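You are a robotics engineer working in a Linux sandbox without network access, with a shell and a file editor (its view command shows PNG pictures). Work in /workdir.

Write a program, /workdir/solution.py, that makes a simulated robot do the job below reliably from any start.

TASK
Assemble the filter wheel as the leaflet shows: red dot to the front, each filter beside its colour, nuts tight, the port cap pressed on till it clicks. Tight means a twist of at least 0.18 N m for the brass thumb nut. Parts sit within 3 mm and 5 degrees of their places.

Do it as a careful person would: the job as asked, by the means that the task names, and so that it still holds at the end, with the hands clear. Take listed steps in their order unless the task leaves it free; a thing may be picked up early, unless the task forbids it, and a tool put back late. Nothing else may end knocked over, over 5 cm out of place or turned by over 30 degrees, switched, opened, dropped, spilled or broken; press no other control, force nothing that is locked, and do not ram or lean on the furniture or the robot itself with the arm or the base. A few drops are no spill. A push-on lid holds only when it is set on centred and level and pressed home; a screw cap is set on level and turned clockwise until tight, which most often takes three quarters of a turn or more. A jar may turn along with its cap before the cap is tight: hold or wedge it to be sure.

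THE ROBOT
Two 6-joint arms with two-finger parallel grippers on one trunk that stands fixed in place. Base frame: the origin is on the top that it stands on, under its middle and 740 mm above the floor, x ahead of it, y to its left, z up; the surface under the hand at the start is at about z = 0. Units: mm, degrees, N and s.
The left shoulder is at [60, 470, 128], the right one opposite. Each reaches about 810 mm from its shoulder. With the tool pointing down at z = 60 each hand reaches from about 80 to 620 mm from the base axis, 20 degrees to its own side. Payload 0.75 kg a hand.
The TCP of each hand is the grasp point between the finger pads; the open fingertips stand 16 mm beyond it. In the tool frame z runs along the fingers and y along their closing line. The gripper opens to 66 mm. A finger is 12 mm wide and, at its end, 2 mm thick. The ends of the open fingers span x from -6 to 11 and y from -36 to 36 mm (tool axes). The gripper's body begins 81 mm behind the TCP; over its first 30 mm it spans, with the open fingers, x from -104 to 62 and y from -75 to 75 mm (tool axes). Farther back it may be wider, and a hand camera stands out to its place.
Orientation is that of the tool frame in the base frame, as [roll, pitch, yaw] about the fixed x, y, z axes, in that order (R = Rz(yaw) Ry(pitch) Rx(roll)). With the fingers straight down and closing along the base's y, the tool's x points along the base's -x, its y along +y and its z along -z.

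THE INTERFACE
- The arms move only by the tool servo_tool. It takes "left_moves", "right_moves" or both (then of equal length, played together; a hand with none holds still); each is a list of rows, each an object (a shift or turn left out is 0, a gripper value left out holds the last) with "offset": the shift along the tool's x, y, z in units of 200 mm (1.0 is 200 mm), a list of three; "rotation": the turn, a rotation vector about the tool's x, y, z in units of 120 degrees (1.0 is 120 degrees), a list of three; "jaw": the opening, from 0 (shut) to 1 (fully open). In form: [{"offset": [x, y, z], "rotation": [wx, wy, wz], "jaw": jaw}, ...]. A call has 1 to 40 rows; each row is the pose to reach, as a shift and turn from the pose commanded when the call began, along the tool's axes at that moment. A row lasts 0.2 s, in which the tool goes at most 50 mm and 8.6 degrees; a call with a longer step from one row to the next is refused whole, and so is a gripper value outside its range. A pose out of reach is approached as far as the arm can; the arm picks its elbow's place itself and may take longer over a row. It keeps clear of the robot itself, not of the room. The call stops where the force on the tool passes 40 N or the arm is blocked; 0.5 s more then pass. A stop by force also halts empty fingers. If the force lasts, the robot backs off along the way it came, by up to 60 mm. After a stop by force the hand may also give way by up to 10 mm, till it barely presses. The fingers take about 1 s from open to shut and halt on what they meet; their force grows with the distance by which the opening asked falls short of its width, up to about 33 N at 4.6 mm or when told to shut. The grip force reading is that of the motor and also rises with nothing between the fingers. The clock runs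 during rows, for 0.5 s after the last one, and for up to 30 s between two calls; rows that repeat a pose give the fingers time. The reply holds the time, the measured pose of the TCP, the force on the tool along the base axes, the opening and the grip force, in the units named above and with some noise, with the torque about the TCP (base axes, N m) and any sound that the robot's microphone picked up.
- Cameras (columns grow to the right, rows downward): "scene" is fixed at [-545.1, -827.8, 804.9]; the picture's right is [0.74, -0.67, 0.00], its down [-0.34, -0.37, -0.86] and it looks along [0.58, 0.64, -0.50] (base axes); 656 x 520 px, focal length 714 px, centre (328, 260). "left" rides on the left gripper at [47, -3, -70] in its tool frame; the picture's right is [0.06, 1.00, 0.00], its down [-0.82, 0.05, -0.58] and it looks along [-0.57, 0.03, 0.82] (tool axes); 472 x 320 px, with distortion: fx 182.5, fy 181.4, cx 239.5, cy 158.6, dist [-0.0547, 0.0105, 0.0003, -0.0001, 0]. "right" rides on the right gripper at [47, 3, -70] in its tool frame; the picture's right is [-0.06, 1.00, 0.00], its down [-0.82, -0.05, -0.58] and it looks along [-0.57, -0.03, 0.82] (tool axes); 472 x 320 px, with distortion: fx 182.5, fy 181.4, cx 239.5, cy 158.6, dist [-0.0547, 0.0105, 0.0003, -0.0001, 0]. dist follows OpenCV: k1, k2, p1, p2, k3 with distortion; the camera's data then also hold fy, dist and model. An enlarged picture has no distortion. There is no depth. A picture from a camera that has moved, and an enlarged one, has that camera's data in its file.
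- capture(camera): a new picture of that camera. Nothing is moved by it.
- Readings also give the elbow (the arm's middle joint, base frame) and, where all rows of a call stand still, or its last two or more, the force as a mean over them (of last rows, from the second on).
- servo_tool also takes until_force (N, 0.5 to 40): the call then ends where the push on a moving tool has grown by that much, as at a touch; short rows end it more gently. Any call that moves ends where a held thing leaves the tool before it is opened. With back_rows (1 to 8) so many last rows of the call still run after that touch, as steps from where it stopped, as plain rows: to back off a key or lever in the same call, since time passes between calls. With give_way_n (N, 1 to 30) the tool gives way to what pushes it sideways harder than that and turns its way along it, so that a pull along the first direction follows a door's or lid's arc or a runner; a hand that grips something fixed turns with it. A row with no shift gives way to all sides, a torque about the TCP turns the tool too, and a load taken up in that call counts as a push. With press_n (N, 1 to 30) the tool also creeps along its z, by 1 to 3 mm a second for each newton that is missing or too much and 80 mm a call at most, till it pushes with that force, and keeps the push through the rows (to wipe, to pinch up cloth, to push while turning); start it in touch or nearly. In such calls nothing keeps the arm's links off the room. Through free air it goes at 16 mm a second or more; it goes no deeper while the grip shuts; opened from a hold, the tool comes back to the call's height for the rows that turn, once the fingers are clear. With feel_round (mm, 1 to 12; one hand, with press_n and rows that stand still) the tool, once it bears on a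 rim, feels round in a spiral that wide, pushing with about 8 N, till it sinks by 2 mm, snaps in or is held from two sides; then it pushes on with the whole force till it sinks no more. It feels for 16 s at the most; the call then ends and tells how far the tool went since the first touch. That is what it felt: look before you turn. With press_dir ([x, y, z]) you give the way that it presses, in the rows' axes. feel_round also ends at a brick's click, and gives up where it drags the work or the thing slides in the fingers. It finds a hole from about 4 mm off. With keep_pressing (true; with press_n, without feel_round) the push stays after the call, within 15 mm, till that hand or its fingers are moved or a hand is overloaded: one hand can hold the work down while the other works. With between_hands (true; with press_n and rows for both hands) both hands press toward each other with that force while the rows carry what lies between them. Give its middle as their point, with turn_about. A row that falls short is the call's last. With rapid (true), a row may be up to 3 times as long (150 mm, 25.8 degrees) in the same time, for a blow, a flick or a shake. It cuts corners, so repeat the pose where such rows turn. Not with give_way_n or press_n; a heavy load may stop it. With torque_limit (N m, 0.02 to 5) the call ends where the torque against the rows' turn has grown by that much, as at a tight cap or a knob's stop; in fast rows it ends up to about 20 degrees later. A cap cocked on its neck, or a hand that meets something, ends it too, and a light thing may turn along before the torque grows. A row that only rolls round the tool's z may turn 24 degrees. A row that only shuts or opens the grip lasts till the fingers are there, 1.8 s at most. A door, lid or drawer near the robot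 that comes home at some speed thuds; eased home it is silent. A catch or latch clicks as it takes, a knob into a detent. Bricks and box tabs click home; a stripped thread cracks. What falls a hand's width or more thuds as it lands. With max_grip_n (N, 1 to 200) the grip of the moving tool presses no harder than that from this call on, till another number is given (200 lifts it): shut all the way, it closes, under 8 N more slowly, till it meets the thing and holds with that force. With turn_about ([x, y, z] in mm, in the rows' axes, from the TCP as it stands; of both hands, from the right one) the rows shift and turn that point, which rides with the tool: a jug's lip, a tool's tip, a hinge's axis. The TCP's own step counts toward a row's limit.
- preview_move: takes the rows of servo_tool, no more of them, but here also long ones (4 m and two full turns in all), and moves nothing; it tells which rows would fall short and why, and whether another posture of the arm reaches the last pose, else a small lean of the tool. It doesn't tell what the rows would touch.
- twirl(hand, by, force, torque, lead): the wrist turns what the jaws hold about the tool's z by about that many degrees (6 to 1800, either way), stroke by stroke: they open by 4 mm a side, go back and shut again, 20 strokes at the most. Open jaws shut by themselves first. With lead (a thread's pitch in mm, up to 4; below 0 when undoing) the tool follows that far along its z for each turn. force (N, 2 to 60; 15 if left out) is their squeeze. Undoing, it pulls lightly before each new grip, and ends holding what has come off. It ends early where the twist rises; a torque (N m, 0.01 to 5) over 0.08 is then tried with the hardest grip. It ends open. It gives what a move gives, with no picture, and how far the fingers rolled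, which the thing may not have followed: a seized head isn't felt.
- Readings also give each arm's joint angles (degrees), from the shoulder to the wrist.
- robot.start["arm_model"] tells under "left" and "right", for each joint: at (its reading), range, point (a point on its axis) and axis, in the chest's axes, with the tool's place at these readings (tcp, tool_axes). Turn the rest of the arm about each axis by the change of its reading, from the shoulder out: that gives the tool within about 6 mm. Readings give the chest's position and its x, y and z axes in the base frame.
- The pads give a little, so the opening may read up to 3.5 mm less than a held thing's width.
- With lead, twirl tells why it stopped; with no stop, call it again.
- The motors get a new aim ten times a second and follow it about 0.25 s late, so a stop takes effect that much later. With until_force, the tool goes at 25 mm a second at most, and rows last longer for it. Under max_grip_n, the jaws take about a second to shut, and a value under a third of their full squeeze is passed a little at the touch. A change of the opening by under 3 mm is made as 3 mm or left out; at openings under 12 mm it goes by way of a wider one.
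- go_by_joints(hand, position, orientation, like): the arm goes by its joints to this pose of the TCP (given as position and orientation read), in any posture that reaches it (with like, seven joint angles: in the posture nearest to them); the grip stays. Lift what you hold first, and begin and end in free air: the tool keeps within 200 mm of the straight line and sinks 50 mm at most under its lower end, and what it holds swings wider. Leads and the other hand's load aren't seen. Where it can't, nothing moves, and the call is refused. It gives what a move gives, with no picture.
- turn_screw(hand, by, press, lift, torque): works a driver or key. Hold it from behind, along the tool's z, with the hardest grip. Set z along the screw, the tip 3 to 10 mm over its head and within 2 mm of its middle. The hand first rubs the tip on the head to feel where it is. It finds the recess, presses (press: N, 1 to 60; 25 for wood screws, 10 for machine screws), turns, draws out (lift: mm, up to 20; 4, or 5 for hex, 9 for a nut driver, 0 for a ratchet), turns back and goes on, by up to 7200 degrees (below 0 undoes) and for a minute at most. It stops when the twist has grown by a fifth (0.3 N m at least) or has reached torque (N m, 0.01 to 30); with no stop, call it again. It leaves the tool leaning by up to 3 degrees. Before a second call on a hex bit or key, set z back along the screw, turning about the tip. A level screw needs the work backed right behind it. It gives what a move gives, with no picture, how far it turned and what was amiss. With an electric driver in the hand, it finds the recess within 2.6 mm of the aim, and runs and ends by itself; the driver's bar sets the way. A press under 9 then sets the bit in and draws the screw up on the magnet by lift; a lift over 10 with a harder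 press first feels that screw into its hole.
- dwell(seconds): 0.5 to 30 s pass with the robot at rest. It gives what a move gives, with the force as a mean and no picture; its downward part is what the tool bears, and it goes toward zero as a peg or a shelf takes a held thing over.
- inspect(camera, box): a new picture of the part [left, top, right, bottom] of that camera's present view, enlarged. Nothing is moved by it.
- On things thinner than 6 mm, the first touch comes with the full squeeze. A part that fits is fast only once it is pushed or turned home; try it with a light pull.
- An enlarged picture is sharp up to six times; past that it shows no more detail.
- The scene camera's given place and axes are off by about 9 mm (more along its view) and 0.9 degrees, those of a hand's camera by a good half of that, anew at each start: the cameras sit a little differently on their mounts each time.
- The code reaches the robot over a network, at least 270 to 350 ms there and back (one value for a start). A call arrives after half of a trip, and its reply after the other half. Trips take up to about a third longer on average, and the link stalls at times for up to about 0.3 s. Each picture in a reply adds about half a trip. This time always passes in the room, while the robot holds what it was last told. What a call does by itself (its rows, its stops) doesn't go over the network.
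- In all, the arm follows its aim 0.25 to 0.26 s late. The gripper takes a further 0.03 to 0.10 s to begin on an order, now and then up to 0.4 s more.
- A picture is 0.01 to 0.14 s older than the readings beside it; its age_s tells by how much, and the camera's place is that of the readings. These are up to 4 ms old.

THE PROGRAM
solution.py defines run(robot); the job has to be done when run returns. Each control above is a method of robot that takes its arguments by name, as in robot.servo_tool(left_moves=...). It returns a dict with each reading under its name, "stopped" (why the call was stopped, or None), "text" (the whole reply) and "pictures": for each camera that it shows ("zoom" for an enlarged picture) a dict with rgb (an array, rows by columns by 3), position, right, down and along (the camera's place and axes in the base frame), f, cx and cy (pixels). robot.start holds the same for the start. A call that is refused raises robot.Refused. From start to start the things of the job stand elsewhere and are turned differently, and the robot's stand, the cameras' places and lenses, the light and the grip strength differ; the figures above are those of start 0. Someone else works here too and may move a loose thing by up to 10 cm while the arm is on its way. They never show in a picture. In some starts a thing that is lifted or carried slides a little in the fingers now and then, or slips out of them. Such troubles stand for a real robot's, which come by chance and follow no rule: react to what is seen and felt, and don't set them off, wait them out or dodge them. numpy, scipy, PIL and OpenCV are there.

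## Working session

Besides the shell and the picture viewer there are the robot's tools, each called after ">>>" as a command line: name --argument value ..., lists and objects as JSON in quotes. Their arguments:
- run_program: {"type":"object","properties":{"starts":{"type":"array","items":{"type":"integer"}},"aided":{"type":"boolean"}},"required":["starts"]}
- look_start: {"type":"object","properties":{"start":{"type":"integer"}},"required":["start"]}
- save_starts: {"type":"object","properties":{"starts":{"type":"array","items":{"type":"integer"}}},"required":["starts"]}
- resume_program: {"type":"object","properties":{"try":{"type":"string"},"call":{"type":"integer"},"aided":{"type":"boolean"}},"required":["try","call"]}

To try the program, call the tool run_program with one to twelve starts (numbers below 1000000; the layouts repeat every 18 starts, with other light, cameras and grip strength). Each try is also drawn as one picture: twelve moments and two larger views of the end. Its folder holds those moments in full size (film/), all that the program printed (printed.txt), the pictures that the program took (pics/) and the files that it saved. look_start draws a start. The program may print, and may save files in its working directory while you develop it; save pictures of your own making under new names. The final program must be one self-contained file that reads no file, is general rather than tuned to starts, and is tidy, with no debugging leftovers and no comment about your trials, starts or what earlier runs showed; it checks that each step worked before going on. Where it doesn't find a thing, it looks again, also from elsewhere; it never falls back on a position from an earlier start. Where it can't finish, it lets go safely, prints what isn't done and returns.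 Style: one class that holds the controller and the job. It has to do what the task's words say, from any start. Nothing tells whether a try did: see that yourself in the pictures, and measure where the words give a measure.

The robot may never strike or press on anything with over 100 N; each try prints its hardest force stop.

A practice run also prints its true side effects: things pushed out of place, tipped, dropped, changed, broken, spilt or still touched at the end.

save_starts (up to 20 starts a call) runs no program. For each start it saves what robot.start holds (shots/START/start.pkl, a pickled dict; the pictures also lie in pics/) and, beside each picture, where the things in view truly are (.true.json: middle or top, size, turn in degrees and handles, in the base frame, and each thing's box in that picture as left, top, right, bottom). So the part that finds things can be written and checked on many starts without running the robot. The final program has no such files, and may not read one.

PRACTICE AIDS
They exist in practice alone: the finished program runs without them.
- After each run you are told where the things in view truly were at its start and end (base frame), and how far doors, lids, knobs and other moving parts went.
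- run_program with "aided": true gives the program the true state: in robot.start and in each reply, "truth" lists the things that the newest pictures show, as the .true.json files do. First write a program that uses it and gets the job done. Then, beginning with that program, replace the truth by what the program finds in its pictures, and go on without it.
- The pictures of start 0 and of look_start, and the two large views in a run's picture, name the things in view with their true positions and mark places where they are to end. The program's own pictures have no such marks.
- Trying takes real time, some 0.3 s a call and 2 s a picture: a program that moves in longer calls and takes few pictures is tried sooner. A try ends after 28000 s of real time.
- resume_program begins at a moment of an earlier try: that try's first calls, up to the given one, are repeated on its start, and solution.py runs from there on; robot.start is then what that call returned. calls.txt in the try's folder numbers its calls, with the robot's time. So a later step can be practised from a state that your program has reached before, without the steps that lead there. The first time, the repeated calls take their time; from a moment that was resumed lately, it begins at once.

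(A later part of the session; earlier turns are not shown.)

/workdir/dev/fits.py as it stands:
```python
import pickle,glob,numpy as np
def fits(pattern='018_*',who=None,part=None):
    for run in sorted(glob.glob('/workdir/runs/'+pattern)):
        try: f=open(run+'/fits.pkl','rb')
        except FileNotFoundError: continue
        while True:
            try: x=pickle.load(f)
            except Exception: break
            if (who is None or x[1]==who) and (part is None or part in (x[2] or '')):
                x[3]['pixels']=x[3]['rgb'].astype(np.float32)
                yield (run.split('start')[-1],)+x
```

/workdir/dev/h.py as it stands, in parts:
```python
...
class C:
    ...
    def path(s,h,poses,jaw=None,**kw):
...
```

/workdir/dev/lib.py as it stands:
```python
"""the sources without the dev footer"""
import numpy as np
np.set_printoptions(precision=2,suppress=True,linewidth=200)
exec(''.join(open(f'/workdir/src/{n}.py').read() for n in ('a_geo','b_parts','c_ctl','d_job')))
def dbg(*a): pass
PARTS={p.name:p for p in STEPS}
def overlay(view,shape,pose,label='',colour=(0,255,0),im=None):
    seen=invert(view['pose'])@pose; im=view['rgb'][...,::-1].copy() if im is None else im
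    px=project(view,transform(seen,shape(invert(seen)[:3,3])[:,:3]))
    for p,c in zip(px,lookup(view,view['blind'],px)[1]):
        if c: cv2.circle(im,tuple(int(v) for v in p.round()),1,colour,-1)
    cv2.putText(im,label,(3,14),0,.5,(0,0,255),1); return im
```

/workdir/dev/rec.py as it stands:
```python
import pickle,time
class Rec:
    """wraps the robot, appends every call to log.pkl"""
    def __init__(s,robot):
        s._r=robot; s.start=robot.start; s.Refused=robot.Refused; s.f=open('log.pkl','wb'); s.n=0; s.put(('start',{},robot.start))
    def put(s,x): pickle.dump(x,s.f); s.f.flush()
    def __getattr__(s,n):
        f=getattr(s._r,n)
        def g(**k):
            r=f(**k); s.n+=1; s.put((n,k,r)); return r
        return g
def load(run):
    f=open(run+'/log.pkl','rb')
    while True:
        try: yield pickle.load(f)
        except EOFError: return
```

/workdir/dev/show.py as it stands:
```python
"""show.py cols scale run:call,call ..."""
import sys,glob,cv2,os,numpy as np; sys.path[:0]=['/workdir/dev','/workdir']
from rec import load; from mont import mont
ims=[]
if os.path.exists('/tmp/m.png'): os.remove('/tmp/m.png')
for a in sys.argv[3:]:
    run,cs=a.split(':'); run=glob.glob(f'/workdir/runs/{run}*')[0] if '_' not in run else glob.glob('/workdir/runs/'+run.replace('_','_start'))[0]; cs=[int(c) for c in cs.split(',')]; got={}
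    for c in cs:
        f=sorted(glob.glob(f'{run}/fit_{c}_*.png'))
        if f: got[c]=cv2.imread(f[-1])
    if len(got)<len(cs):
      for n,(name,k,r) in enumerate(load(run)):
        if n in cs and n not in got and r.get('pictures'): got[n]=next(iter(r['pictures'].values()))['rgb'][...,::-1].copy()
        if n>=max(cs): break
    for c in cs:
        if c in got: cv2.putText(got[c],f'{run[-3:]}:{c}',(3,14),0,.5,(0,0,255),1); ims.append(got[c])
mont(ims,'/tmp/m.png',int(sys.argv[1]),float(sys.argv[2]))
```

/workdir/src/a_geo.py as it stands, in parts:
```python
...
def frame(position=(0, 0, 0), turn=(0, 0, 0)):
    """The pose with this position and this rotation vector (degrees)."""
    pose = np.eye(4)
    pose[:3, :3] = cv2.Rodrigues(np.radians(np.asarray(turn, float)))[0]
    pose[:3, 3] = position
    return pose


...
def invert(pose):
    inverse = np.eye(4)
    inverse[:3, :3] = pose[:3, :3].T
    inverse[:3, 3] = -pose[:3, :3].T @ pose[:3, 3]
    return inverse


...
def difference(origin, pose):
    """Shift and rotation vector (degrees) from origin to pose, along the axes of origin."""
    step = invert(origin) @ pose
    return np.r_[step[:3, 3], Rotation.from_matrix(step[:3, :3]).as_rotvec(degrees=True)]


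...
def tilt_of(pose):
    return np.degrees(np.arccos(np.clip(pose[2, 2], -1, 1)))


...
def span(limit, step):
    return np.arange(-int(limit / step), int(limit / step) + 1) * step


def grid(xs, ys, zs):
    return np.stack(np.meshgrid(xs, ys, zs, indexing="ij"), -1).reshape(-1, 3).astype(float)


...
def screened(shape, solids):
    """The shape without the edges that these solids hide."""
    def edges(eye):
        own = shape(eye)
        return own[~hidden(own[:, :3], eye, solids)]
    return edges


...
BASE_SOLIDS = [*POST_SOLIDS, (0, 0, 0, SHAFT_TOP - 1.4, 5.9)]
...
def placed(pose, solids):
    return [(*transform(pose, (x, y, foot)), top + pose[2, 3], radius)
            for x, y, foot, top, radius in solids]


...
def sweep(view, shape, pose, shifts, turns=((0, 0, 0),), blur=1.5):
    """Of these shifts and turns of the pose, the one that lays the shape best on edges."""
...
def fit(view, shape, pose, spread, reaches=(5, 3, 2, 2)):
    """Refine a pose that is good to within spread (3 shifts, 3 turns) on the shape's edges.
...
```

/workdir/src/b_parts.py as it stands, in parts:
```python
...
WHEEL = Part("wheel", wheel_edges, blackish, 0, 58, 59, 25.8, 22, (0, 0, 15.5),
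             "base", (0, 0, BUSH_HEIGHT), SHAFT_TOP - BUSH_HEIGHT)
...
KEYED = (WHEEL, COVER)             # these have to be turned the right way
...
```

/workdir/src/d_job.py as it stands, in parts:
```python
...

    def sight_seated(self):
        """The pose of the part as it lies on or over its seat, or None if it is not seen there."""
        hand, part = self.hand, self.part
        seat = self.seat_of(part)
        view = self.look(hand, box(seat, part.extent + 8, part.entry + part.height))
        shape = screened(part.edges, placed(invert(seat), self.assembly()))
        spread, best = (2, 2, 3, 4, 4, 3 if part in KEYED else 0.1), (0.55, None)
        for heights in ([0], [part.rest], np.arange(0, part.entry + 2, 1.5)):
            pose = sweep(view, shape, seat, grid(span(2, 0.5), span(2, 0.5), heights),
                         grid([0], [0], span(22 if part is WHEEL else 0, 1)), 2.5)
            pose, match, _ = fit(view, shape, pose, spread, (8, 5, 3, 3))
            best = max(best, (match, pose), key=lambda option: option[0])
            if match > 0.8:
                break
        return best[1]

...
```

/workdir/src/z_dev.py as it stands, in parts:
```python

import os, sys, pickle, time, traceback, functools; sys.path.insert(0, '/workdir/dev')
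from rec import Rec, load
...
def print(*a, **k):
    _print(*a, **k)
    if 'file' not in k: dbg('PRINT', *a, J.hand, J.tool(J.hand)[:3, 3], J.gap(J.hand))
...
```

```bash
cd /workdir; sed -n '/==== fitting the port cap/,$p' runs/022_start164/dbg.txt | cut -c1-220 | head -70; echo; sed -n '/==== fitting the port cap/,$p' runs/022_start167/dbg.txt | cut -c1-220| head -50
```

```text
[989 t1773] ==== fitting the port cap
[994 t1781] examine port cap left [374. 358.] [0.97, 0.56] [373.2 359.   -0.5  -0.    0.1]
[1002 t1796] arrive 2 [ 0.87  0.06 -1.29]
[1005 t1801] picked left [375.4 360.3  19.   30.  180. ] 32.30 grip 32.50
[1007 t1805] held [0.97, 0.96] [-0.41 -0.24 -0.14] lean 0.11 0.16 [ 1.19 -0.25 20.54]
[1008 t1805] carrier cover [0.94] [-0.32 -0.03  0.1  -0.08] 0.47
[1012 t1816] line 3 [-0.53  0.64 -6.28 -0.38 -1.    0.17]
[1015 t1820] lower True 3 [-0.47  0.55  0.02 -0.49 -0.1   0.07] [-0.5 -0.6  5.6] 
[1020 t1826] check [0.91] [ 0.48  0.04  1.38 -5.97 -2.94 -0.  ]
[1022 t1828] carrier cover [0.47, 0.47] [0. 0. 0. 0.] 0.47
[1023 t1828] check [0.86] [ 0.68  0.32 -0.25  2.88 -5.41 -0.  ]
[1028 t1836] arrive 4 [ 0.49 -0.03 -1.15]
[1029 t1838] cmd {'press_n': 6} [258.02  71.77  97.61] [-0.6  3.   6.7] 
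[1032 t1842] check [0.74, 0.99] [ 0.17  0.54  0.34 -0.12 -0.15  0.  ]
[1035 t1847] arrive 2 [-0.18 -0.9  -0.75]
[1036 t1849] cmd {'press_n': 12} [258.32  71.17  97.8 ] [-3.5  3.6 13.4] 
[1037 t1851] cmd {'press_n': 20} [258.41  71.26  96.88] [-2.1  3.6 20.8] heard: snap
[1040 t1855] check [0.84] [ 0.48  0.3  -1.18  2.45 -5.96 -0.  ]
[1042 t1857] carrier cover [0.52, 0.53] [ 0.06  0.02  0.13 -0.03] 0.44
[1043 t1857] check [0.89] [ 0.11 -0.18 -0.02 -6.26 -3.7   0.  ]
[1047 t1861] examine port cap left [260.96  74.38] [0.98, 0.66] [260.3  74.6  68.7  -0.    0.1]
[1052 t1872] arrive 2 [-0.8   0.82  0.84]
[1054 t1875] cmd {} [257.7   72.76 103.82] [ 0.8 -0.9 -4.9] heard: pop
[1055 t1876] picked left [ 258.6   72.8   88.2 -135.   180. ] 32.50 grip 33.00
[1057 t1880] held [0.95, 0.95] [ 0.14 -0.2   0.93] lean -0.09 0.05 [ 3.56 -0.21 19.02]
[1058 t1880] carrier cover [0.94] [ 0.02 -0.13  0.02  0.02] 0.46
[1061 t1887] line 2 [ 0.12 -0.2  -6.75 -0.1  -1.12 -0.13]
[1064 t1892] lower True 3 [-1.19  0.1  -4.91 -0.3  -0.62 -0.34] [0.5 1.2 8.2] 
[1069 t1898] check [0.86] [ 0.45 -0.2   2.6  -6.21 -4.02 -0.  ]
[1071 t1900] carrier cover [0.56, 0.55] [ 0.12  0.22 -0.05 -0.04] 0.42
[1072 t1900] check [0.84] [-0.07 -0.54  2.37 -5.14  5.16 -0.  ]
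[1075 t1905] arrive 2 [ 0.04  0.72 -2.16]
[1076 t1908] cmd {'press_n': 6} [260.79  71.07  97.7 ] [-1.8  2.3 11.3] 
[1079 t1911] check [0.86] [ 0.41  0.56 -0.    3.39 -5.12  0.  ]
[1081 t1913] carrier cover [0.54, 0.54] [ 0.09 -0.02 -0.05 -0.07] 0.35
[1082 t1913] check [0.87] [ 0.    0.08  1.48 -5.79 -4.19 -0.  ]
[1086 t1917] examine port cap left [261.09  73.37] [0.97, 0.64] [260.   74.8  70.   -0.    0.1]
[1090 t1923] arrive 2 [ 0.41  1.03 -0.91]
[1093 t1928] picked left [262.2  73.5  89.5 -30.  180. ] 32.30 grip 33.20
[1095 t1930] held [0.95, 0.95] [-0.43 -0.18  0.78] lean 0.03 0.07 [ 1.04 -0.19 20.98]
[1096 t1930] carrier cover [0.97] [-0.09 -0.04  0.27  0.1 ] 0.45
[1098 t1934] line 1 [ -0.83   0.08 -11.02  -0.03  -1.1   -0.06]
[1100 t1937] lower True 2 [ 0.15  0.17 -3.76 -0.02  0.1  -0.06] [ 1.  -1.2  2.4] 
[1105 t1942] check [0.89] [-0.33 -0.56  1.28 -7.07 -2.88 -0.  ]
[1107 t1944] carrier cover [0.51, 0.51] [ 0.21 -0.12  0.1  -0.12] 0.33
[1108 t1944] check [0.86] [-0.23  0.14 -0.54  2.94 -5.36  0.  ]
[1111 t1950] arrive 2 [-0.7   0.26 -0.62]
[1112 t1953] cmd {'press_n': 6} [257.34  70.47  97.91] [0.  0.9 8.3] 
[1115 t1956] check [0.86] [-0.34  0.64 -0.45  2.74 -5.54 -0.  ]
[1117 t1958] carrier cover [0.51, 0.51] [-0.21  0.06 -0.26 -0.02] 0.31
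[1118 t1958] check [0.83] [-0.13 -0.03  1.1  -5.13 -3.14 -0.  ]
[1122 t1963] examine port cap left [260.39  74.78] [0.97, 0.65] [260.3  74.7  69.4   0.    0.2]
[1126 t1969] arrive 2 [ 0.48  0.6  -0.87]
[1129 t1973] picked left [262.8  74.7  88.9  -0.  180. ] 32.20 grip 33.20
[1131 t1976] held [0.98, 0.98] [-0.32 -0.22  0.36] lean -0.16 -0.08 [ 1.59 -0.24 19.16]
[1132 t1976] carrier cover [0.94] [ 0.01 -0.01  0.14  0.15] 0.47
[1134 t1981] line 1 [-0.19  0.2  -8.38 -0.11 -1.14 -0.06]
[1137 t1985] lower True 3 [-0.33  0.22 -5.06 -0.11 -0.44 -0.16] [-2.1  3.4  7.3] 
[1142 t1990] check [0.87] [-0.29  0.16  0.62 -3.68 -1.74 -0.  ]
[1144 t1993] carrier cover [0.54, 0.54] [ 0.02  0.32 -0.12 -0.04] 0.43
[1145 t1993] check [0.84] [ 0.23  0.19 -0.11  2.36 -5.95 -0.  ]
[1150 t2000] arrive 4 [ 0.4   0.97 -1.12]
[1151 t2003] cmd {'press_n': 6} [258.41  71.67  98.1 ] [-1.   3.3  7.2] 
[1154 t2006] check [0.77, 0.99] [-0.11 -0.07  0.31  0.09 -0.58  0.  ]
[1157 t2010] arrive 2 [-0.27 -0.11  0.14]
[1158 t2013] cmd {'press_n': 12} [258.2   72.06  97.71] [-2.5  5.2 13.3] 
[1159 t2015] cmd {'press_n': 20} [258.21  72.06  96.78] [-2.   5.2 22.6] heard: snap
[1162 t2018] check [0.85] [ 0.39 -0.16 -1.44  1.97 -5.89 -0.  ]
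[1164 t2021] carrier cover [0.5, 0.5] [0. 0. 0. 0.] 0.43
[1165 t2021] check [0.89] [-0.04 -0.42 -0.3  -5.03 -2.37 -0.  ]

[879 t1682] ==== fitting the port cap
[884 t1689] examine port cap left [426. 342.] [1.0, 0.58] [427.6 343.3  -2.7   0.    0.4]
[892 t1705] arrive 2 [ 0.53  0.13 -1.08]
[895 t1710] picked left [427.7 340.8  16.8 -90.  180. ] 32.50 grip 33.10
[897 t1713] held [0.95, 0.95] [-0.49 -0.18  0.4 ] lean 0.08 0.17 [ 1.47 -0.24 19.87]
[898 t1713] carrier cover [0.84] [ 0.18 -0.38  0.45  0.02] -0.09
[900 t1718] line 1 [-0.11  0.37 -9.23 -0.05 -0.88 -0.08]
[902 t1721] lower True 2 [ 0.19 -0.39 -3.13  0.    0.13  0.11] [-0.3 -0.5  3. ] 
[907 t1727] check [0.96] [ 0.21 -0.01  0.27 -0.1   0.25 -0.  ]
[910 t1733] arrive 2 [ 0.32  0.36 -0.01]
[911 t1735] cmd {'press_n': 12} [261.75  73.9   97.65] [-2.7  4.4 12.9] 
[912 t1738] cmd {'press_n': 20} [261.73  74.39  97.05] [-2.1  5.8 22.9] heard: snap
[915 t1741] check [0.87] [-0.03 -0.28  0.29 -7.53 -5.37  0.  ]
[917 t1743] carrier cover [0.58, 0.58] [-0.14  0.05  0.1   0.05] -0.04
[918 t1743] check [0.89] [ 0.31  0.24 -1.14  3.6  -4.68  0.  ]
[922 t1751] examine port cap left [259.33  76.8 ] [0.95, 0.7] [259.5  77.   69.2  -0.    0.2]
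[927 t1762] arrive 2 [-0.17  0.17 -0.35]
[929 t1765] cmd {} [257.92  75.72 105.13] [ 0.7 -0.7 -3.2] heard: pop
[930 t1767] picked left [ 257.7   75.2   88.7 -135.   180. ] 32.50 grip 32.50
[932 t1770] held [0.96, 0.95] [-0.28 -0.18  1.05] lean -0.19 -0.10 [ 2.1  -0.23 19.32]
[933 t1770] carrier cover [0.82] [ 0.16 -0.15 -0.12 -0.01] -0.06
[939 t1789] line 5 [-0.38 -0.11 -6.33 -0.14 -1.06  0.09]
[941 t1793] lower True 2 [ 0.8  -0.26 -2.65 -0.21 -0.05  0.15] [ 0.4 -2.7  3.4] 
[946 t1799] check [0.85] [-0.07 -0.31  1.51 -6.33 -5.23  0.  ]
[948 t1801] carrier cover [0.54, 0.54] [ 0.13  0.18  0.05 -0.01] -0.07
[949 t1801] check [0.86] [ 0.45 -0.19  0.17  2.5  -5.76 -0.  ]
[952 t1806] arrive 2 [ 0.23 -0.73 -0.85]
[953 t1809] cmd {'press_n': 6} [256.36  73.67  98.34] [-1.3  2.5  4.2] 
[956 t1812] check [0.73, 0.96] [-0.49  0.4   0.36  0.23  0.02  0.  ]
[959 t1817] arrive 2 [-0.05  0.23  0.24]
[960 t1820] cmd {'press_n': 12} [257.53  72.99  98.  ] [-2.6  5.1 13.8] 
[961 t1822] cmd {'press_n': 20} [257.69  73.27  96.89] [-2.1  4.1 22.1] heard: snap
[964 t1826] check [0.81] [-0.11  0.44 -1.19  2.75 -5.   -0.  ]
[966 t1828] carrier cover [0.54, 0.54] [-0.38 -0.1   0.08 -0.01] -0.07
[967 t1828] check [0.87] [ 0.13 -0.16  0.19 -7.64 -6.11 -0.  ]
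[971 t1833] examine port cap left [259.17  77.19] [0.93, 0.67] [259.6  76.7  69.   -0.    0.2]
[975 t1840] arrive 2 [ 0.37 -0.4   0.56]
[977 t1843] cmd {} [261.65  74.65 104.96] [ 0.5 -1.5 -3.9] heard: pop
[978 t1844] picked left [261.4  74.9  88.5 -45.  180. ] 32.20 grip 32.50
[980 t1846] held [0.96, 0.96] [ 0.25 -0.14  0.54] lean 0.17 0.24 [ 2.58 -0.14 19.31]
[981 t1846] carrier cover [0.84] [ 0.3   0.07 -0.17 -0.01] -0.09
[983 t1851] line 1 [-0.45 -0.34 -9.31  0.11 -1.15  0.24]
[986 t1856] lower True 3 [ 0.16 -0.67 -1.12  0.07 -0.14  0.25] [0.1 0.4 2.2] 
[991 t1862] check [0.85] [-0.26 -0.36  1.78 -6.12 -5.29 -0.  ]
[993 t1864] carrier cover [0.51, 0.51] [-0.12  0.09  0.4   0.01] -0.08
[994 t1864] check [0.89] [ 0.35 -0.    0.23  3.27 -5.28 -0.  ]
[997 t1870] arrive 2 [-0.96 -0.1  -0.81]
[998 t1873] cmd {'press_n': 6} [256.28  72.82  97.99] [0.3 1.8 8.9] 
[1001 t1876] check [0.86] [-0.18  0.19 -0.58  1.17 -5.59  0.  ]
[1003 t1878] carrier cover [0.56, 0.56] [-0.26 -0.17 -0.08 -0.02] -0.10
```

```bash
cd /workdir; for s in 156 170 172 112; do echo == $s; sed -n '/==== fitting the port cap/,$p' runs/022_start$s/dbg.txt | cut -c1-220 | head -30; done
```

```text
== 156
[862 t1571] ==== fitting the port cap
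[865 t1580] previews 3 left [466.   83.5  19.5 -90.  180. ]
[869 t1586] examine port cap left [466.  86.] [0.99, 0.59] [467.2  87.1   0.5   0.    0.1]
[873 t1594] arrive 2 [ 0.39 -1.61 -0.55]
[876 t1599] picked left [ 465.9   84.9   20.  -120.   180. ] 32.80 grip 21.50
[877 t1599] held [0.96, 0.96] [ 0.02  0.13 -0.24] lean 0.17 0.10 [ 2.18  0.15 19.81]
[877 t1599] free [232.7  52.   19.9 -67.5 179.9]
[888 t1621] previews 4 right [233.7  57.1  19.5  60.  180. ]
[892 t1627] examine port cap right [232.43  54.94] [0.96, 0.56] [232.   54.9  -1.1  -0.    0.1]
[896 t1634] arrive 2 [ 0.25 -1.89 -0.16]
[899 t1639] picked right [233.3  57.1  18.4  60.  180. ] 32.50 grip 21.40
[901 t1641] held [0.89, 0.87] [-0.3  -0.29 -0.29] lean -0.15 -0.07 [ 2.12 -0.26 17.77]
[902 t1641] carrier cover [0.81] [ 0.19  0.11  0.19 -0.06] -0.39
[908 t1659] line 5 [ -0.6   -0.32 -10.38  -0.5   -1.17   0.14]
[911 t1664] lower True 3 [-1.04 -0.19 -4.72 -0.17 -0.18  0.13] [-0.5  0.   7.4] 
[916 t1670] check [0.77, 0.86] [ 0.06  0.42  1.59  6.5  -6.9  -0.  ]
[918 t1672] carrier cover [0.57, 0.57] [-0.08  0.34  0.18  0.02] -0.37
[919 t1672] check [0.91] [ 0.32 -0.21 -0.02 -4.58 -3.64 -0.  ]
[922 t1678] arrive 2 [-0.73  0.03 -0.78]
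[923 t1681] cmd {'press_n': 6} [262.36 -72.06  98.33] [-0.3 -1.   8.1] 
[926 t1684] check [0.88] [-0.35 -0.59 -0.28 -5.36 -2.5   0.  ]
[928 t1686] carrier cover [0.56, 0.45] [-0.09 -0.09 -0.2   0.13] -0.24
[929 t1686] check [0.97] [-0.54 -0.34  0.57 -0.3   0.73 -0.  ]
[932 t1692] arrive 2 [ 0.08 -0.11 -0.35]
[933 t1695] cmd {'press_n': 12} [267.13 -73.49  98.32] [-0.8 -2.9 14.2] 
[934 t1697] cmd {'press_n': 20} [267.02 -73.99  97.32] [-2.4 -4.8 23. ] heard: snap
[937 t1700] check [0.89] [-0.01 -0.16  0.3   5.67 -5.99  0.  ]
[939 t1703] carrier cover [0.58, 0.58] [-0.14 -0.07  0.1  -0.12] -0.36
[940 t1703] check [0.91] [ 0.23 -0.2  -1.14 -4.8  -3.12 -0.  ]
[944 t1709] examine port cap right [265.87 -76.28] [0.95, 0.66] [265.  -77.2  68.9   0.    0.1]
== 170
[1056 t1938] ==== fitting the port cap
[1061 t1946] examine port cap left [432. 336.] [1.0, 0.59] [434.6 337.8  -0.3   0.    0.2]
[1069 t1960] arrive 2 [-0.4   0.87  0.51]
[1072 t1964] picked left [435.9 335.7  19.2 -60.  180. ] 32.30 grip 27.00
[1074 t1968] held [0.92, 0.93] [ 0.68 -0.12 -0.26] lean 0.12 0.22 [ 3.53 -0.15 18.52]
[1075 t1968] carrier cover [0.87] [ 0.15  0.32 -0.49 -0.05] 1.04
[1078 t1976] line 2 [-0.14 -0.23 -8.09  0.11 -0.96 -0.15]
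[1079 t1978] lower True 1 [-0.19  0.23 -4.28 -0.27  0.25 -0.15] [-3.6  5.4 -1.9] 
[1084 t1983] check [0.89] [ 0.09  0.27  2.26 -7.04 -5.93 -0.  ]
[1086 t1985] carrier cover [0.54, 0.54] [-0.37  0.12  0.23 -0.19] 0.85
[1087 t1985] check [0.97] [-0.05  0.17  0.13 -0.29  0.39 -0.  ]
[1091 t1992] arrive 3 [-0.54  0.33  0.19]
[1092 t1994] cmd {'press_n': 12} [258.44  74.28  98.36] [-1.9  3.9 13.8] 
[1093 t1996] cmd {'press_n': 20} [258.53  74.07  97.42] [-2.4  5.1 23.1] heard: snap
[1096 t2000] check [0.86] [ 0.36  0.09 -1.51  2.75 -5.08  0.01]
[1098 t2002] carrier cover [0.51, 0.5] [ 0.31 -0.08 -0.28  0.18] 1.03
[1099 t2002] check [0.89] [ 0.13 -0.16  0.6  -8.12 -6.85  0.  ]
[1103 t2006] examine port cap left [259.8   77.82] [0.91, 0.62] [259.2  77.8  69.   -0.    0.2]
[1108 t2017] arrive 2 [-0.36 -0.89  0.23]
[1110 t2020] cmd {} [256.94  76.03 105.84] [ 0.9 -0.4 -4. ] heard: pop
[1111 t2022] picked left [ 257.5   76.    88.5 -135.   180. ] 32.70 grip 27.10
[1113 t2026] held [0.95, 0.88] [ 0.35 -0.12  1.4 ] lean 0.29 0.41 [ 3.46 -0.18 20.3 ]
[1114 t2026] carrier cover [0.88] [ 0.11  0.03 -0.27 -0.01] 1.02
[1116 t2030] line 1 [-0.73  0.1  -8.2   0.   -1.01  0.13]
[1119 t2035] lower True 3 [-1.69  0.18 -3.52  0.04  0.    0.25] [-0.1  0.4  6.3] 
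[1124 t2040] check [0.97] [-0.37  0.13  0.6   0.21  0.19  0.  ]
[1127 t2045] arrive 2 [-0.    0.35 -0.18]
[1128 t2048] cmd {'press_n': 12} [261.97  74.51  98.26] [-1.1  4.2 14.1] 
[1129 t2050] cmd {'press_n': 20} [262.06  74.9   97.46] [-2.   5.6 20.7] heard: snap
[1132 t2053] check [0.97] [-0.49 -0.16 -0.41  0.11  0.46  0.  ]
== 172
[928 t1562] ==== fitting the port cap
[933 t1569] examine port cap left [448. 210.] [1.0, 0.59] [451.2 212.8   0.7   0.    0.1]
[937 t1575] arrive 2 [ 0.15 -0.18 -0.58]
[940 t1580] picked left [453.6 212.1  20.2 -15.  180. ] 32.20 grip 32.10
[942 t1583] held [0.95, 0.95] [-0.1   0.34 -0.53] lean 0.03 0.04 [ 1.99  0.33 18.8 ]
[943 t1583] carrier cover [0.91] [ 0.17 -0.28 -0.09 -0.03] -1.30
[947 t1594] line 3 [ -0.42   0.08 -10.67  -0.36  -1.    -0.03]
[949 t1597] lower True 2 [-0.3   0.2  -3.37 -0.21  0.2  -0.09] [1.3 0.3 1.9] 
[954 t1602] check [0.99] [-0.21  0.27  0.05  0.27  0.52  0.  ]
[957 t1607] arrive 2 [-0.13  0.64 -0.48]
[958 t1610] cmd {'press_n': 12} [273.82  64.31  98.33] [-1.6  3.4 12.8] 
[959 t1612] cmd {'press_n': 20} [273.62  64.62  97.46] [-2.6  3.7 21.8] heard: snap
[962 t1616] check [0.97] [-0.17 -0.05 -1.1   0.19 -0.03 -0.  ]
[962 t1616] PRINT The filter wheel is assembled. left [272.74  64.35 128.53] 65.90
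== 112
[889 t1704] ==== fitting the port cap
[894 t1711] examine port cap left [364. 364.] [0.99, 0.59] [364.6 366.5  -1.8  -0.    0.2]
[902 t1727] arrive 2 [-0.11 -0.3  -0.15]
[905 t1732] picked left [364.6 364.   17.7 -90.  180. ] 32.30 grip 21.40
[907 t1736] held [0.98, 0.98] [-0.02  0.26 -0.19] lean 0.06 0.13 [ 1.88  0.2  17.76]
[908 t1736] carrier cover [0.82] [ 0.21  0.34  0.12 -0.06] 0.58
[910 t1740] line 1 [-0.58  0.42 -6.14 -0.05 -0.67  0.08]
[912 t1744] lower True 2 [-0.2   0.17 -2.3  -0.02  0.04  0.14] [ 1.3 -1.   2.3] 
[917 t1750] check [0.99] [-0.31  0.03  0.62  0.63  0.63  0.  ]
[920 t1755] arrive 2 [-0.4   0.35 -0.95]
[921 t1757] cmd {'press_n': 12} [263.67  76.43  97.27] [-3.   4.9 13.5] heard: snap
[924 t1761] check [0.99] [-0.26 -0.   -1.17  0.41  0.13  0.  ]
[924 t1761] PRINT The filter wheel is assembled. left [262.21  79.12 132.86] 65.70
```

```bash
cd /workdir; python3 dev/show.py 3 1.2 022_164:1020,1032,1040,1043 022_167:907,915
```

```text
(no output)
```

View /tmp/m.png

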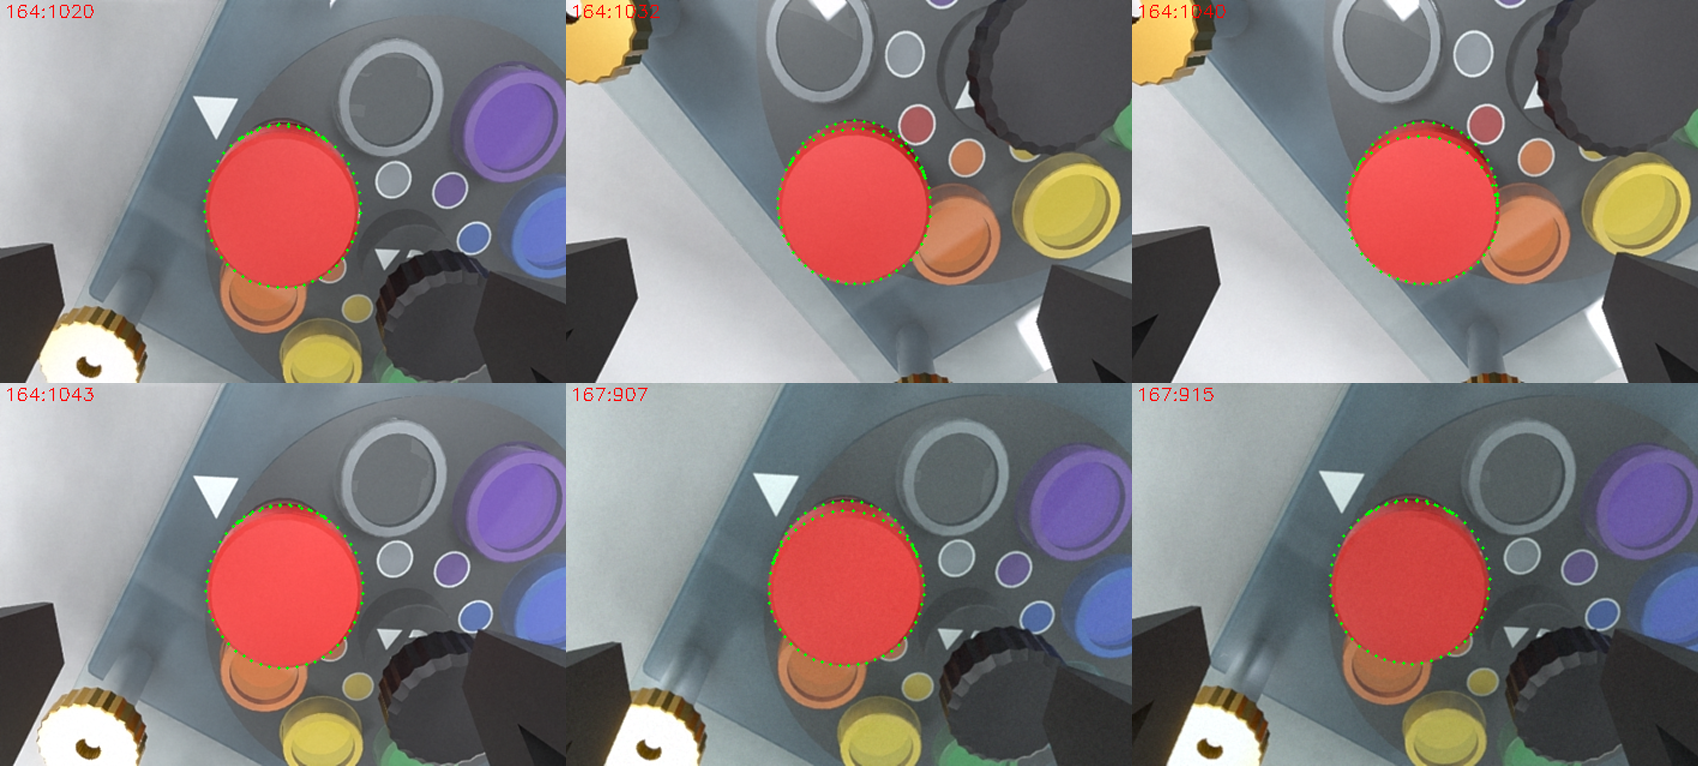

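```bash
cd /workdir; cat > /tmp/t5.py <<'EOF'
import sys,os; sys.path[:0]=['/workdir/dev']
exec(open('/workdir/dev/lib.py').read())
from fits import fits
import time
for run,n,w,name,view,guess,out,loc in fits('02[0-2]*','sight_seated'):
    part=PARTS[name]; seat=loc['seat']
    base=seat@frame(-np.array(part.seat)) if part.carrier=='base' else None
    scr=[] if base is None else placed(base,BASE_SOLIDS)
    shape=screened(part.edges,placed(invert(seat),scr)) if scr else part.edges
    res=[]
    for heights in ([0],[part.rest],np.arange(0,part.entry+2,1.5)):
        if len(heights)==1 and heights[0]==0 and res: continue
        p0=sweep(view,shape,seat,grid(span(2,.5),span(2,.5),heights),grid([0],[0],span(22 if part is WHEEL else 0,1)),2.5)
        for t in (0.2,4):
            pose,m,_=fit(view,shape,p0,(2,2,3,t,t,3 if part in KEYED else .1),(8,5,3,3))
            d=difference(seat,pose); res.append(f"{m:.2f} z{d[2]:4.1f}"+(f" t{tilt_of(pose):4.1f} |" if t>1 else f" r{np.hypot(*d[:2]):.1f}"))
    print(run,n,name[:8].ljust(8),*res)
EOF
python3 /tmp/t5.py > /tmp/t5.txt; wc -l /tmp/t5.txt; grep "port" /tmp/t5.txt | head -60
```

```text
309 /tmp/t5.txt
114 1505 port cap 1.00 z 0.4 r0.3 1.00 z 0.5 t 0.5 | 1.00 z 0.5 r0.3 1.00 z 0.5 t 0.6 | 1.00 z 0.4 r0.3 1.00 z 0.5 t 0.5 |
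114 1513 port cap 0.98 z-1.0 r0.2 0.98 z-1.0 t 0.1 | 0.98 z-1.0 r0.1 0.98 z-1.0 t 0.1 | 0.98 z-1.0 r0.2 0.98 z-1.0 t 0.1 |
117 1629 port cap 0.95 z 0.0 r0.1 0.95 z 0.1 t 0.4 | 0.95 z 0.1 r0.1 0.95 z 0.1 t 0.3 | 0.95 z 0.1 r0.1 0.95 z 0.1 t 0.3 |
117 1636 port cap 0.95 z-1.0 r0.2 0.95 z-0.9 t 0.4 | 0.95 z-0.9 r0.3 0.95 z-0.8 t 0.4 | 0.95 z-1.0 r0.2 0.95 z-0.9 t 0.4 |
112 917 port cap 0.99 z 0.5 r0.2 0.99 z 0.6 t 0.9 | 0.99 z 0.6 r0.2 0.99 z 0.7 t 0.9 | 0.99 z 0.5 r0.2 0.99 z 0.6 t 0.9 |
112 924 port cap 0.99 z-1.2 r0.2 0.99 z-1.2 t 0.4 | 0.99 z-1.1 r0.3 0.99 z-1.1 t 0.5 | 0.99 z-1.2 r0.2 0.99 z-1.2 t 0.4 |
156 916 port cap 0.95 z 0.0 r0.3 0.77 z 1.7 t 6.9 | 0.94 z 0.1 r0.3 0.86 z 1.6 t 9.5 | 0.93 z 0.1 r0.3 0.87 z 1.5 t 9.4 |
156 919 port cap 0.96 z-0.2 r0.1 0.91 z-0.0 t 5.9 | 0.95 z-0.1 r0.1 0.96 z-0.1 t 0.1 | 0.96 z-0.2 r0.1 0.91 z-0.0 t 5.9 |
156 926 port cap 0.92 z-0.2 r0.6 0.88 z-0.3 t 5.9 | 0.92 z-0.1 r0.6 0.95 z-0.1 t 0.2 | 0.92 z-0.2 r0.6 0.88 z-0.3 t 5.9 |
156 929 port cap 0.97 z 0.5 r0.5 0.97 z 0.6 t 0.8 | 0.97 z 0.5 r0.5 0.97 z 0.6 t 0.8 | 0.97 z 0.5 r0.5 0.97 z 0.6 t 0.8 |
156 937 port cap 0.95 z-1.0 r0.2 0.89 z 0.3 t 8.2 | 0.95 z-0.9 r0.2 0.88 z 0.3 t 8.3 | 0.95 z-1.0 r0.2 0.89 z 0.3 t 8.2 |
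156 940 port cap 0.97 z-1.3 r0.1 0.91 z-1.1 t 5.7 | 0.97 z-1.2 r0.1 0.97 z-1.1 t 0.4 | 0.97 z-1.3 r0.1 0.91 z-1.1 t 5.7 |
156 964 port cap 0.94 z 0.2 r0.7 0.80 z 2.0 t 7.8 | 0.92 z 0.3 r0.7 0.86 z 2.2 t 8.0 | 0.96 z 0.1 r0.7 0.85 z 0.4 t 2.4 |
156 967 port cap 0.99 z 0.1 r0.3 0.84 z 0.1 t 6.2 | 0.99 z 0.1 r0.3 0.99 z 0.2 t 0.4 | 0.99 z 0.1 r0.3 0.84 z 0.1 t 6.2 |
156 974 port cap 0.93 z-0.2 r0.1 0.88 z-0.1 t 5.6 | 0.95 z-0.1 r0.1 0.90 z 0.0 t 5.6 | 0.93 z-0.2 r0.1 0.88 z-0.1 t 5.6 |
156 977 port cap 0.97 z 0.5 r0.4 0.97 z 0.6 t 0.6 | 0.97 z 0.5 r0.4 0.97 z 0.6 t 0.6 | 0.97 z 0.5 r0.4 0.97 z 0.6 t 0.6 |
156 985 port cap 0.96 z-1.0 r0.2 0.86 z 0.2 t 7.9 | 0.96 z-1.0 r0.2 0.86 z 0.2 t 8.0 | 0.96 z-1.0 r0.2 0.86 z 0.2 t 8.0 |
156 988 port cap 0.97 z-1.2 r0.1 0.84 z-1.4 t 5.7 | 0.99 z-1.1 r0.0 0.99 z-0.9 t 0.7 | 0.97 z-1.2 r0.1 0.84 z-1.4 t 5.7 |
156 1013 port cap 0.94 z 0.4 r0.4 0.88 z 1.9 t 8.8 | 0.94 z 0.4 r0.4 0.88 z 1.9 t 8.7 | 0.94 z 0.4 r0.4 0.88 z 1.9 t 8.7 |
156 1016 port cap 0.94 z-0.2 r0.3 0.93 z 0.0 t 5.9 | 0.94 z-0.1 r0.3 0.95 z-0.1 t 0.3 | 0.94 z-0.2 r0.3 0.93 z 0.0 t 5.9 |
156 1023 port cap 0.96 z-0.3 r0.6 0.84 z 0.6 t 7.7 | 0.96 z-0.2 r0.6 0.82 z 1.5 t 7.7 | 0.96 z-0.3 r0.6 0.84 z 0.6 t 7.7 |
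156 1026 port cap 0.97 z 0.5 r0.4 0.88 z 1.9 t 8.6 | 0.97 z 0.5 r0.4 0.99 z 0.5 t 0.5 | 0.97 z 0.5 r0.4 0.88 z 1.9 t 8.6 |
156 1052 port cap 0.97 z 0.2 r0.3 0.99 z 0.3 t 0.5 | 0.96 z 0.3 r0.3 0.89 z 1.8 t 8.1 | 0.96 z 0.3 r0.3 0.89 z 1.8 t 8.1 |
156 1060 port cap 0.96 z-0.7 r0.1 0.89 z 0.4 t 8.3 | 0.97 z-0.7 r0.1 0.89 z 0.5 t 8.3 | 0.96 z-0.7 r0.1 0.89 z 0.4 t 8.3 |
156 1063 port cap 0.94 z-1.4 r0.1 0.90 z-1.2 t 5.8 | 0.92 z-1.3 r0.1 0.96 z-1.1 t 0.5 | 0.94 z-1.4 r0.1 0.90 z-1.2 t 5.8 |
156 1088 port cap 0.95 z-0.1 r0.6 0.89 z 1.3 t 7.5 | 0.95 z-0.0 r0.6 0.89 z 1.4 t 7.5 | 0.95 z-0.0 r0.6 0.89 z 1.4 t 7.5 |
156 1091 port cap 0.99 z 0.1 r0.3 0.99 z 0.1 t 0.2 | 0.99 z 0.1 r0.3 0.99 z 0.1 t 0.2 | 0.99 z 0.1 r0.3 0.99 z 0.1 t 0.2 |
156 1099 port cap 0.94 z-1.4 r0.1 0.83 z-2.1 t 5.7 | 0.97 z-1.1 r0.1 0.88 z 0.2 t 8.7 | 0.94 z-1.4 r0.1 0.83 z-2.1 t 5.7 |
156 1102 port cap 0.93 z-0.9 r0.2 0.91 z-0.8 t 0.7 | 0.93 z-0.9 r0.2 0.86 z 0.4 t 8.6 | 0.93 z-0.9 r0.2 0.91 z-0.8 t 0.7 |
164 1020 port cap 0.99 z 0.3 r0.5 0.91 z 1.4 t 6.7 | 0.99 z 0.4 r0.5 0.90 z 1.4 t 6.6 | 0.99 z 0.3 r0.5 0.91 z 1.4 t 6.7 |
164 1023 port cap 0.65 z-2.7 r1.0 0.86 z-0.3 t 6.1 | 0.96 z 0.1 r0.5 0.96 z 0.1 t 0.3 | 0.65 z-2.7 r1.0 0.86 z-0.3 t 6.1 |
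164 1032 port cap 0.65 z-2.0 r1.1 0.74 z-1.4 t 3.9 | 0.97 z 0.3 r0.6 0.99 z 0.3 t 0.2 | 0.65 z-2.0 r1.1 0.74 z-1.4 t 3.9 |
164 1040 port cap 0.99 z-1.1 r0.2 0.84 z-1.2 t 6.4 | 0.99 z-1.0 r0.2 0.79 z-0.2 t 5.7 | 0.99 z-1.1 r0.2 0.84 z-1.2 t 6.4 |
164 1043 port cap 0.96 z-1.1 r0.1 0.89 z-0.0 t 7.3 | 0.96 z-1.0 r0.1 0.89 z-0.0 t 7.3 | 0.96 z-1.1 r0.1 0.89 z-0.0 t 7.3 |
164 1069 port cap 0.67 z 2.5 r0.4 0.86 z 2.6 t 7.4 | 0.68 z 2.6 r0.4 0.84 z 2.7 t 7.4 | 0.68 z 2.5 r0.4 0.86 z 2.6 t 7.4 |
164 1072 port cap 0.79 z 1.7 r0.3 0.84 z 2.4 t 7.3 | 0.71 z 3.5 r1.1 0.88 z 3.3 t 8.5 | 0.77 z 1.9 r0.2 0.84 z 2.4 t 7.3 |
164 1079 port cap 0.73 z-2.2 r1.0 0.86 z-0.0 t 6.1 | 0.97 z 0.4 r0.5 0.82 z 1.4 t 6.0 | 0.73 z-2.2 r1.0 0.86 z-0.0 t 6.1 |
164 1082 port cap 0.95 z 0.3 r0.2 0.87 z 1.5 t 7.1 | 0.95 z 0.3 r0.2 0.87 z 1.5 t 7.2 | 0.95 z 0.3 r0.2 0.87 z 1.5 t 7.1 |
164 1105 port cap 0.97 z-0.0 r0.5 0.89 z 1.3 t 7.6 | 0.97 z 0.0 r0.5 0.89 z 1.3 t 7.6 | 0.97 z-0.0 r0.5 0.89 z 1.3 t 7.6 |
164 1108 port cap 0.76 z-3.2 r1.9 0.86 z-0.5 t 6.1 | 0.96 z-0.2 r0.5 0.96 z-0.0 t 0.7 | 0.76 z-3.2 r1.9 0.86 z-0.5 t 6.1 |
164 1115 port cap 0.78 z-3.2 r2.0 0.86 z-0.5 t 6.2 | 0.99 z-0.1 r0.9 0.99 z-0.1 t 0.2 | 0.78 z-3.2 r2.0 0.86 z-0.5 t 6.2 |
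164 1118 port cap 0.97 z 0.1 r0.2 0.83 z 1.1 t 6.0 | 0.97 z 0.1 r0.2 0.85 z 1.2 t 6.1 | 0.97 z 0.1 r0.2 0.83 z 1.1 t 6.0 |
164 1142 port cap 0.99 z 0.1 r0.4 0.87 z 0.6 t 4.1 | 0.99 z 0.1 r0.4 0.89 z 1.4 t 7.1 | 0.99 z 0.1 r0.4 0.87 z 0.6 t 4.1 |
164 1145 port cap 0.70 z-2.7 r1.4 0.84 z-0.1 t 6.4 | 0.99 z 0.2 r0.2 0.99 z 0.2 t 0.1 | 0.70 z-2.7 r1.4 0.84 z-0.1 t 6.4 |
164 1154 port cap 0.67 z-2.4 r1.6 0.77 z-2.1 t 3.5 | 0.99 z 0.2 r0.2 0.99 z 0.3 t 0.6 | 0.67 z-2.4 r1.6 0.77 z-2.1 t 3.5 |
164 1162 port cap 0.99 z-1.3 r0.2 0.85 z-1.4 t 6.2 | 0.99 z-1.3 r0.2 0.88 z-1.0 t 3.4 | 0.99 z-1.3 r0.2 0.85 z-1.4 t 6.2 |
164 1165 port cap 0.99 z-1.3 r0.3 0.89 z-0.3 t 5.6 | 0.99 z-1.2 r0.3 0.90 z-0.2 t 5.8 | 0.99 z-1.3 r0.3 0.89 z-0.3 t 5.6 |
164 1189 port cap 0.97 z 0.5 r0.4 0.87 z 1.5 t 6.1 | 0.97 z 0.5 r0.4 0.87 z 1.5 t 6.1 | 0.97 z 0.5 r0.4 0.87 z 1.5 t 6.1 |
164 1192 port cap 0.68 z-2.2 r1.2 0.84 z-0.4 t 5.7 | 0.99 z 0.1 r0.2 0.86 z 1.4 t 7.2 | 0.68 z-2.2 r1.2 0.84 z-0.4 t 5.7 |
164 1199 port cap 0.73 z-2.6 r1.4 0.82 z-1.5 t 4.5 | 0.99 z-0.1 r0.5 0.89 z 1.2 t 6.9 | 0.73 z-2.6 r1.4 0.82 z-1.5 t 4.5 |
164 1207 port cap 0.74 z-3.7 r1.1 0.88 z-2.0 t 5.6 | 0.96 z-1.4 r0.1 0.86 z-0.6 t 5.6 | 0.74 z-3.7 r1.1 0.88 z-2.0 t 5.6 |
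164 1210 port cap 0.99 z-1.0 r0.1 0.90 z 0.1 t 6.5 | 0.97 z-1.0 r0.1 0.89 z 0.1 t 6.5 | 0.99 z-1.0 r0.1 0.89 z 0.1 t 6.5 |
164 1236 port cap 1.00 z 0.0 r0.6 0.90 z 1.3 t 7.1 | 1.00 z 0.1 r0.6 0.90 z 1.4 t 7.1 | 1.00 z 0.0 r0.6 0.90 z 1.3 t 7.1 |
164 1239 port cap 0.72 z-2.7 r1.5 0.85 z-0.4 t 6.2 | 0.99 z-0.0 r0.3 0.99 z 0.1 t 0.3 | 0.72 z-2.7 r1.5 0.85 z-0.4 t 6.2 |
164 1248 port cap 0.72 z-2.8 r1.2 0.84 z-0.5 t 6.0 | 0.99 z-0.1 r0.3 0.97 z-0.1 t 0.3 | 0.72 z-2.8 r1.2 0.84 z-0.5 t 6.0 |
164 1251 port cap 0.99 z 0.3 r0.2 0.87 z 1.4 t 6.5 | 0.99 z 0.3 r0.2 0.87 z 1.4 t 6.5 | 0.99 z 0.3 r0.2 0.87 z 1.4 t 6.5 |
164 1282 port cap 0.97 z 0.1 r0.2 0.83 z 1.2 t 5.8 | 0.97 z 0.1 r0.2 0.83 z 1.2 t 5.9 | 0.97 z 0.1 r0.2 0.83 z 1.2 t 5.8 |
164 1285 port cap 0.68 z-2.3 r1.5 0.85 z-0.3 t 6.2 | 0.99 z 0.0 r0.3 0.96 z 0.2 t 0.6 | 0.68 z-2.3 r1.5 0.85 z-0.3 t 6.2 |
164 1294 port cap 0.68 z-2.3 r1.3 0.86 z-0.1 t 6.4 | 0.97 z 0.2 r0.1 0.97 z 0.2 t 0.1 | 0.68 z-2.3 r1.3 0.86 z-0.1 t 6.4 |
164 1297 port cap 0.97 z 0.2 r0.3 0.90 z 0.5 t 2.9 | 0.97 z 0.3 r0.3 0.86 z 1.5 t 7.4 | 0.97 z 0.2 r0.3 0.90 z 0.5 t 2.9 |
```

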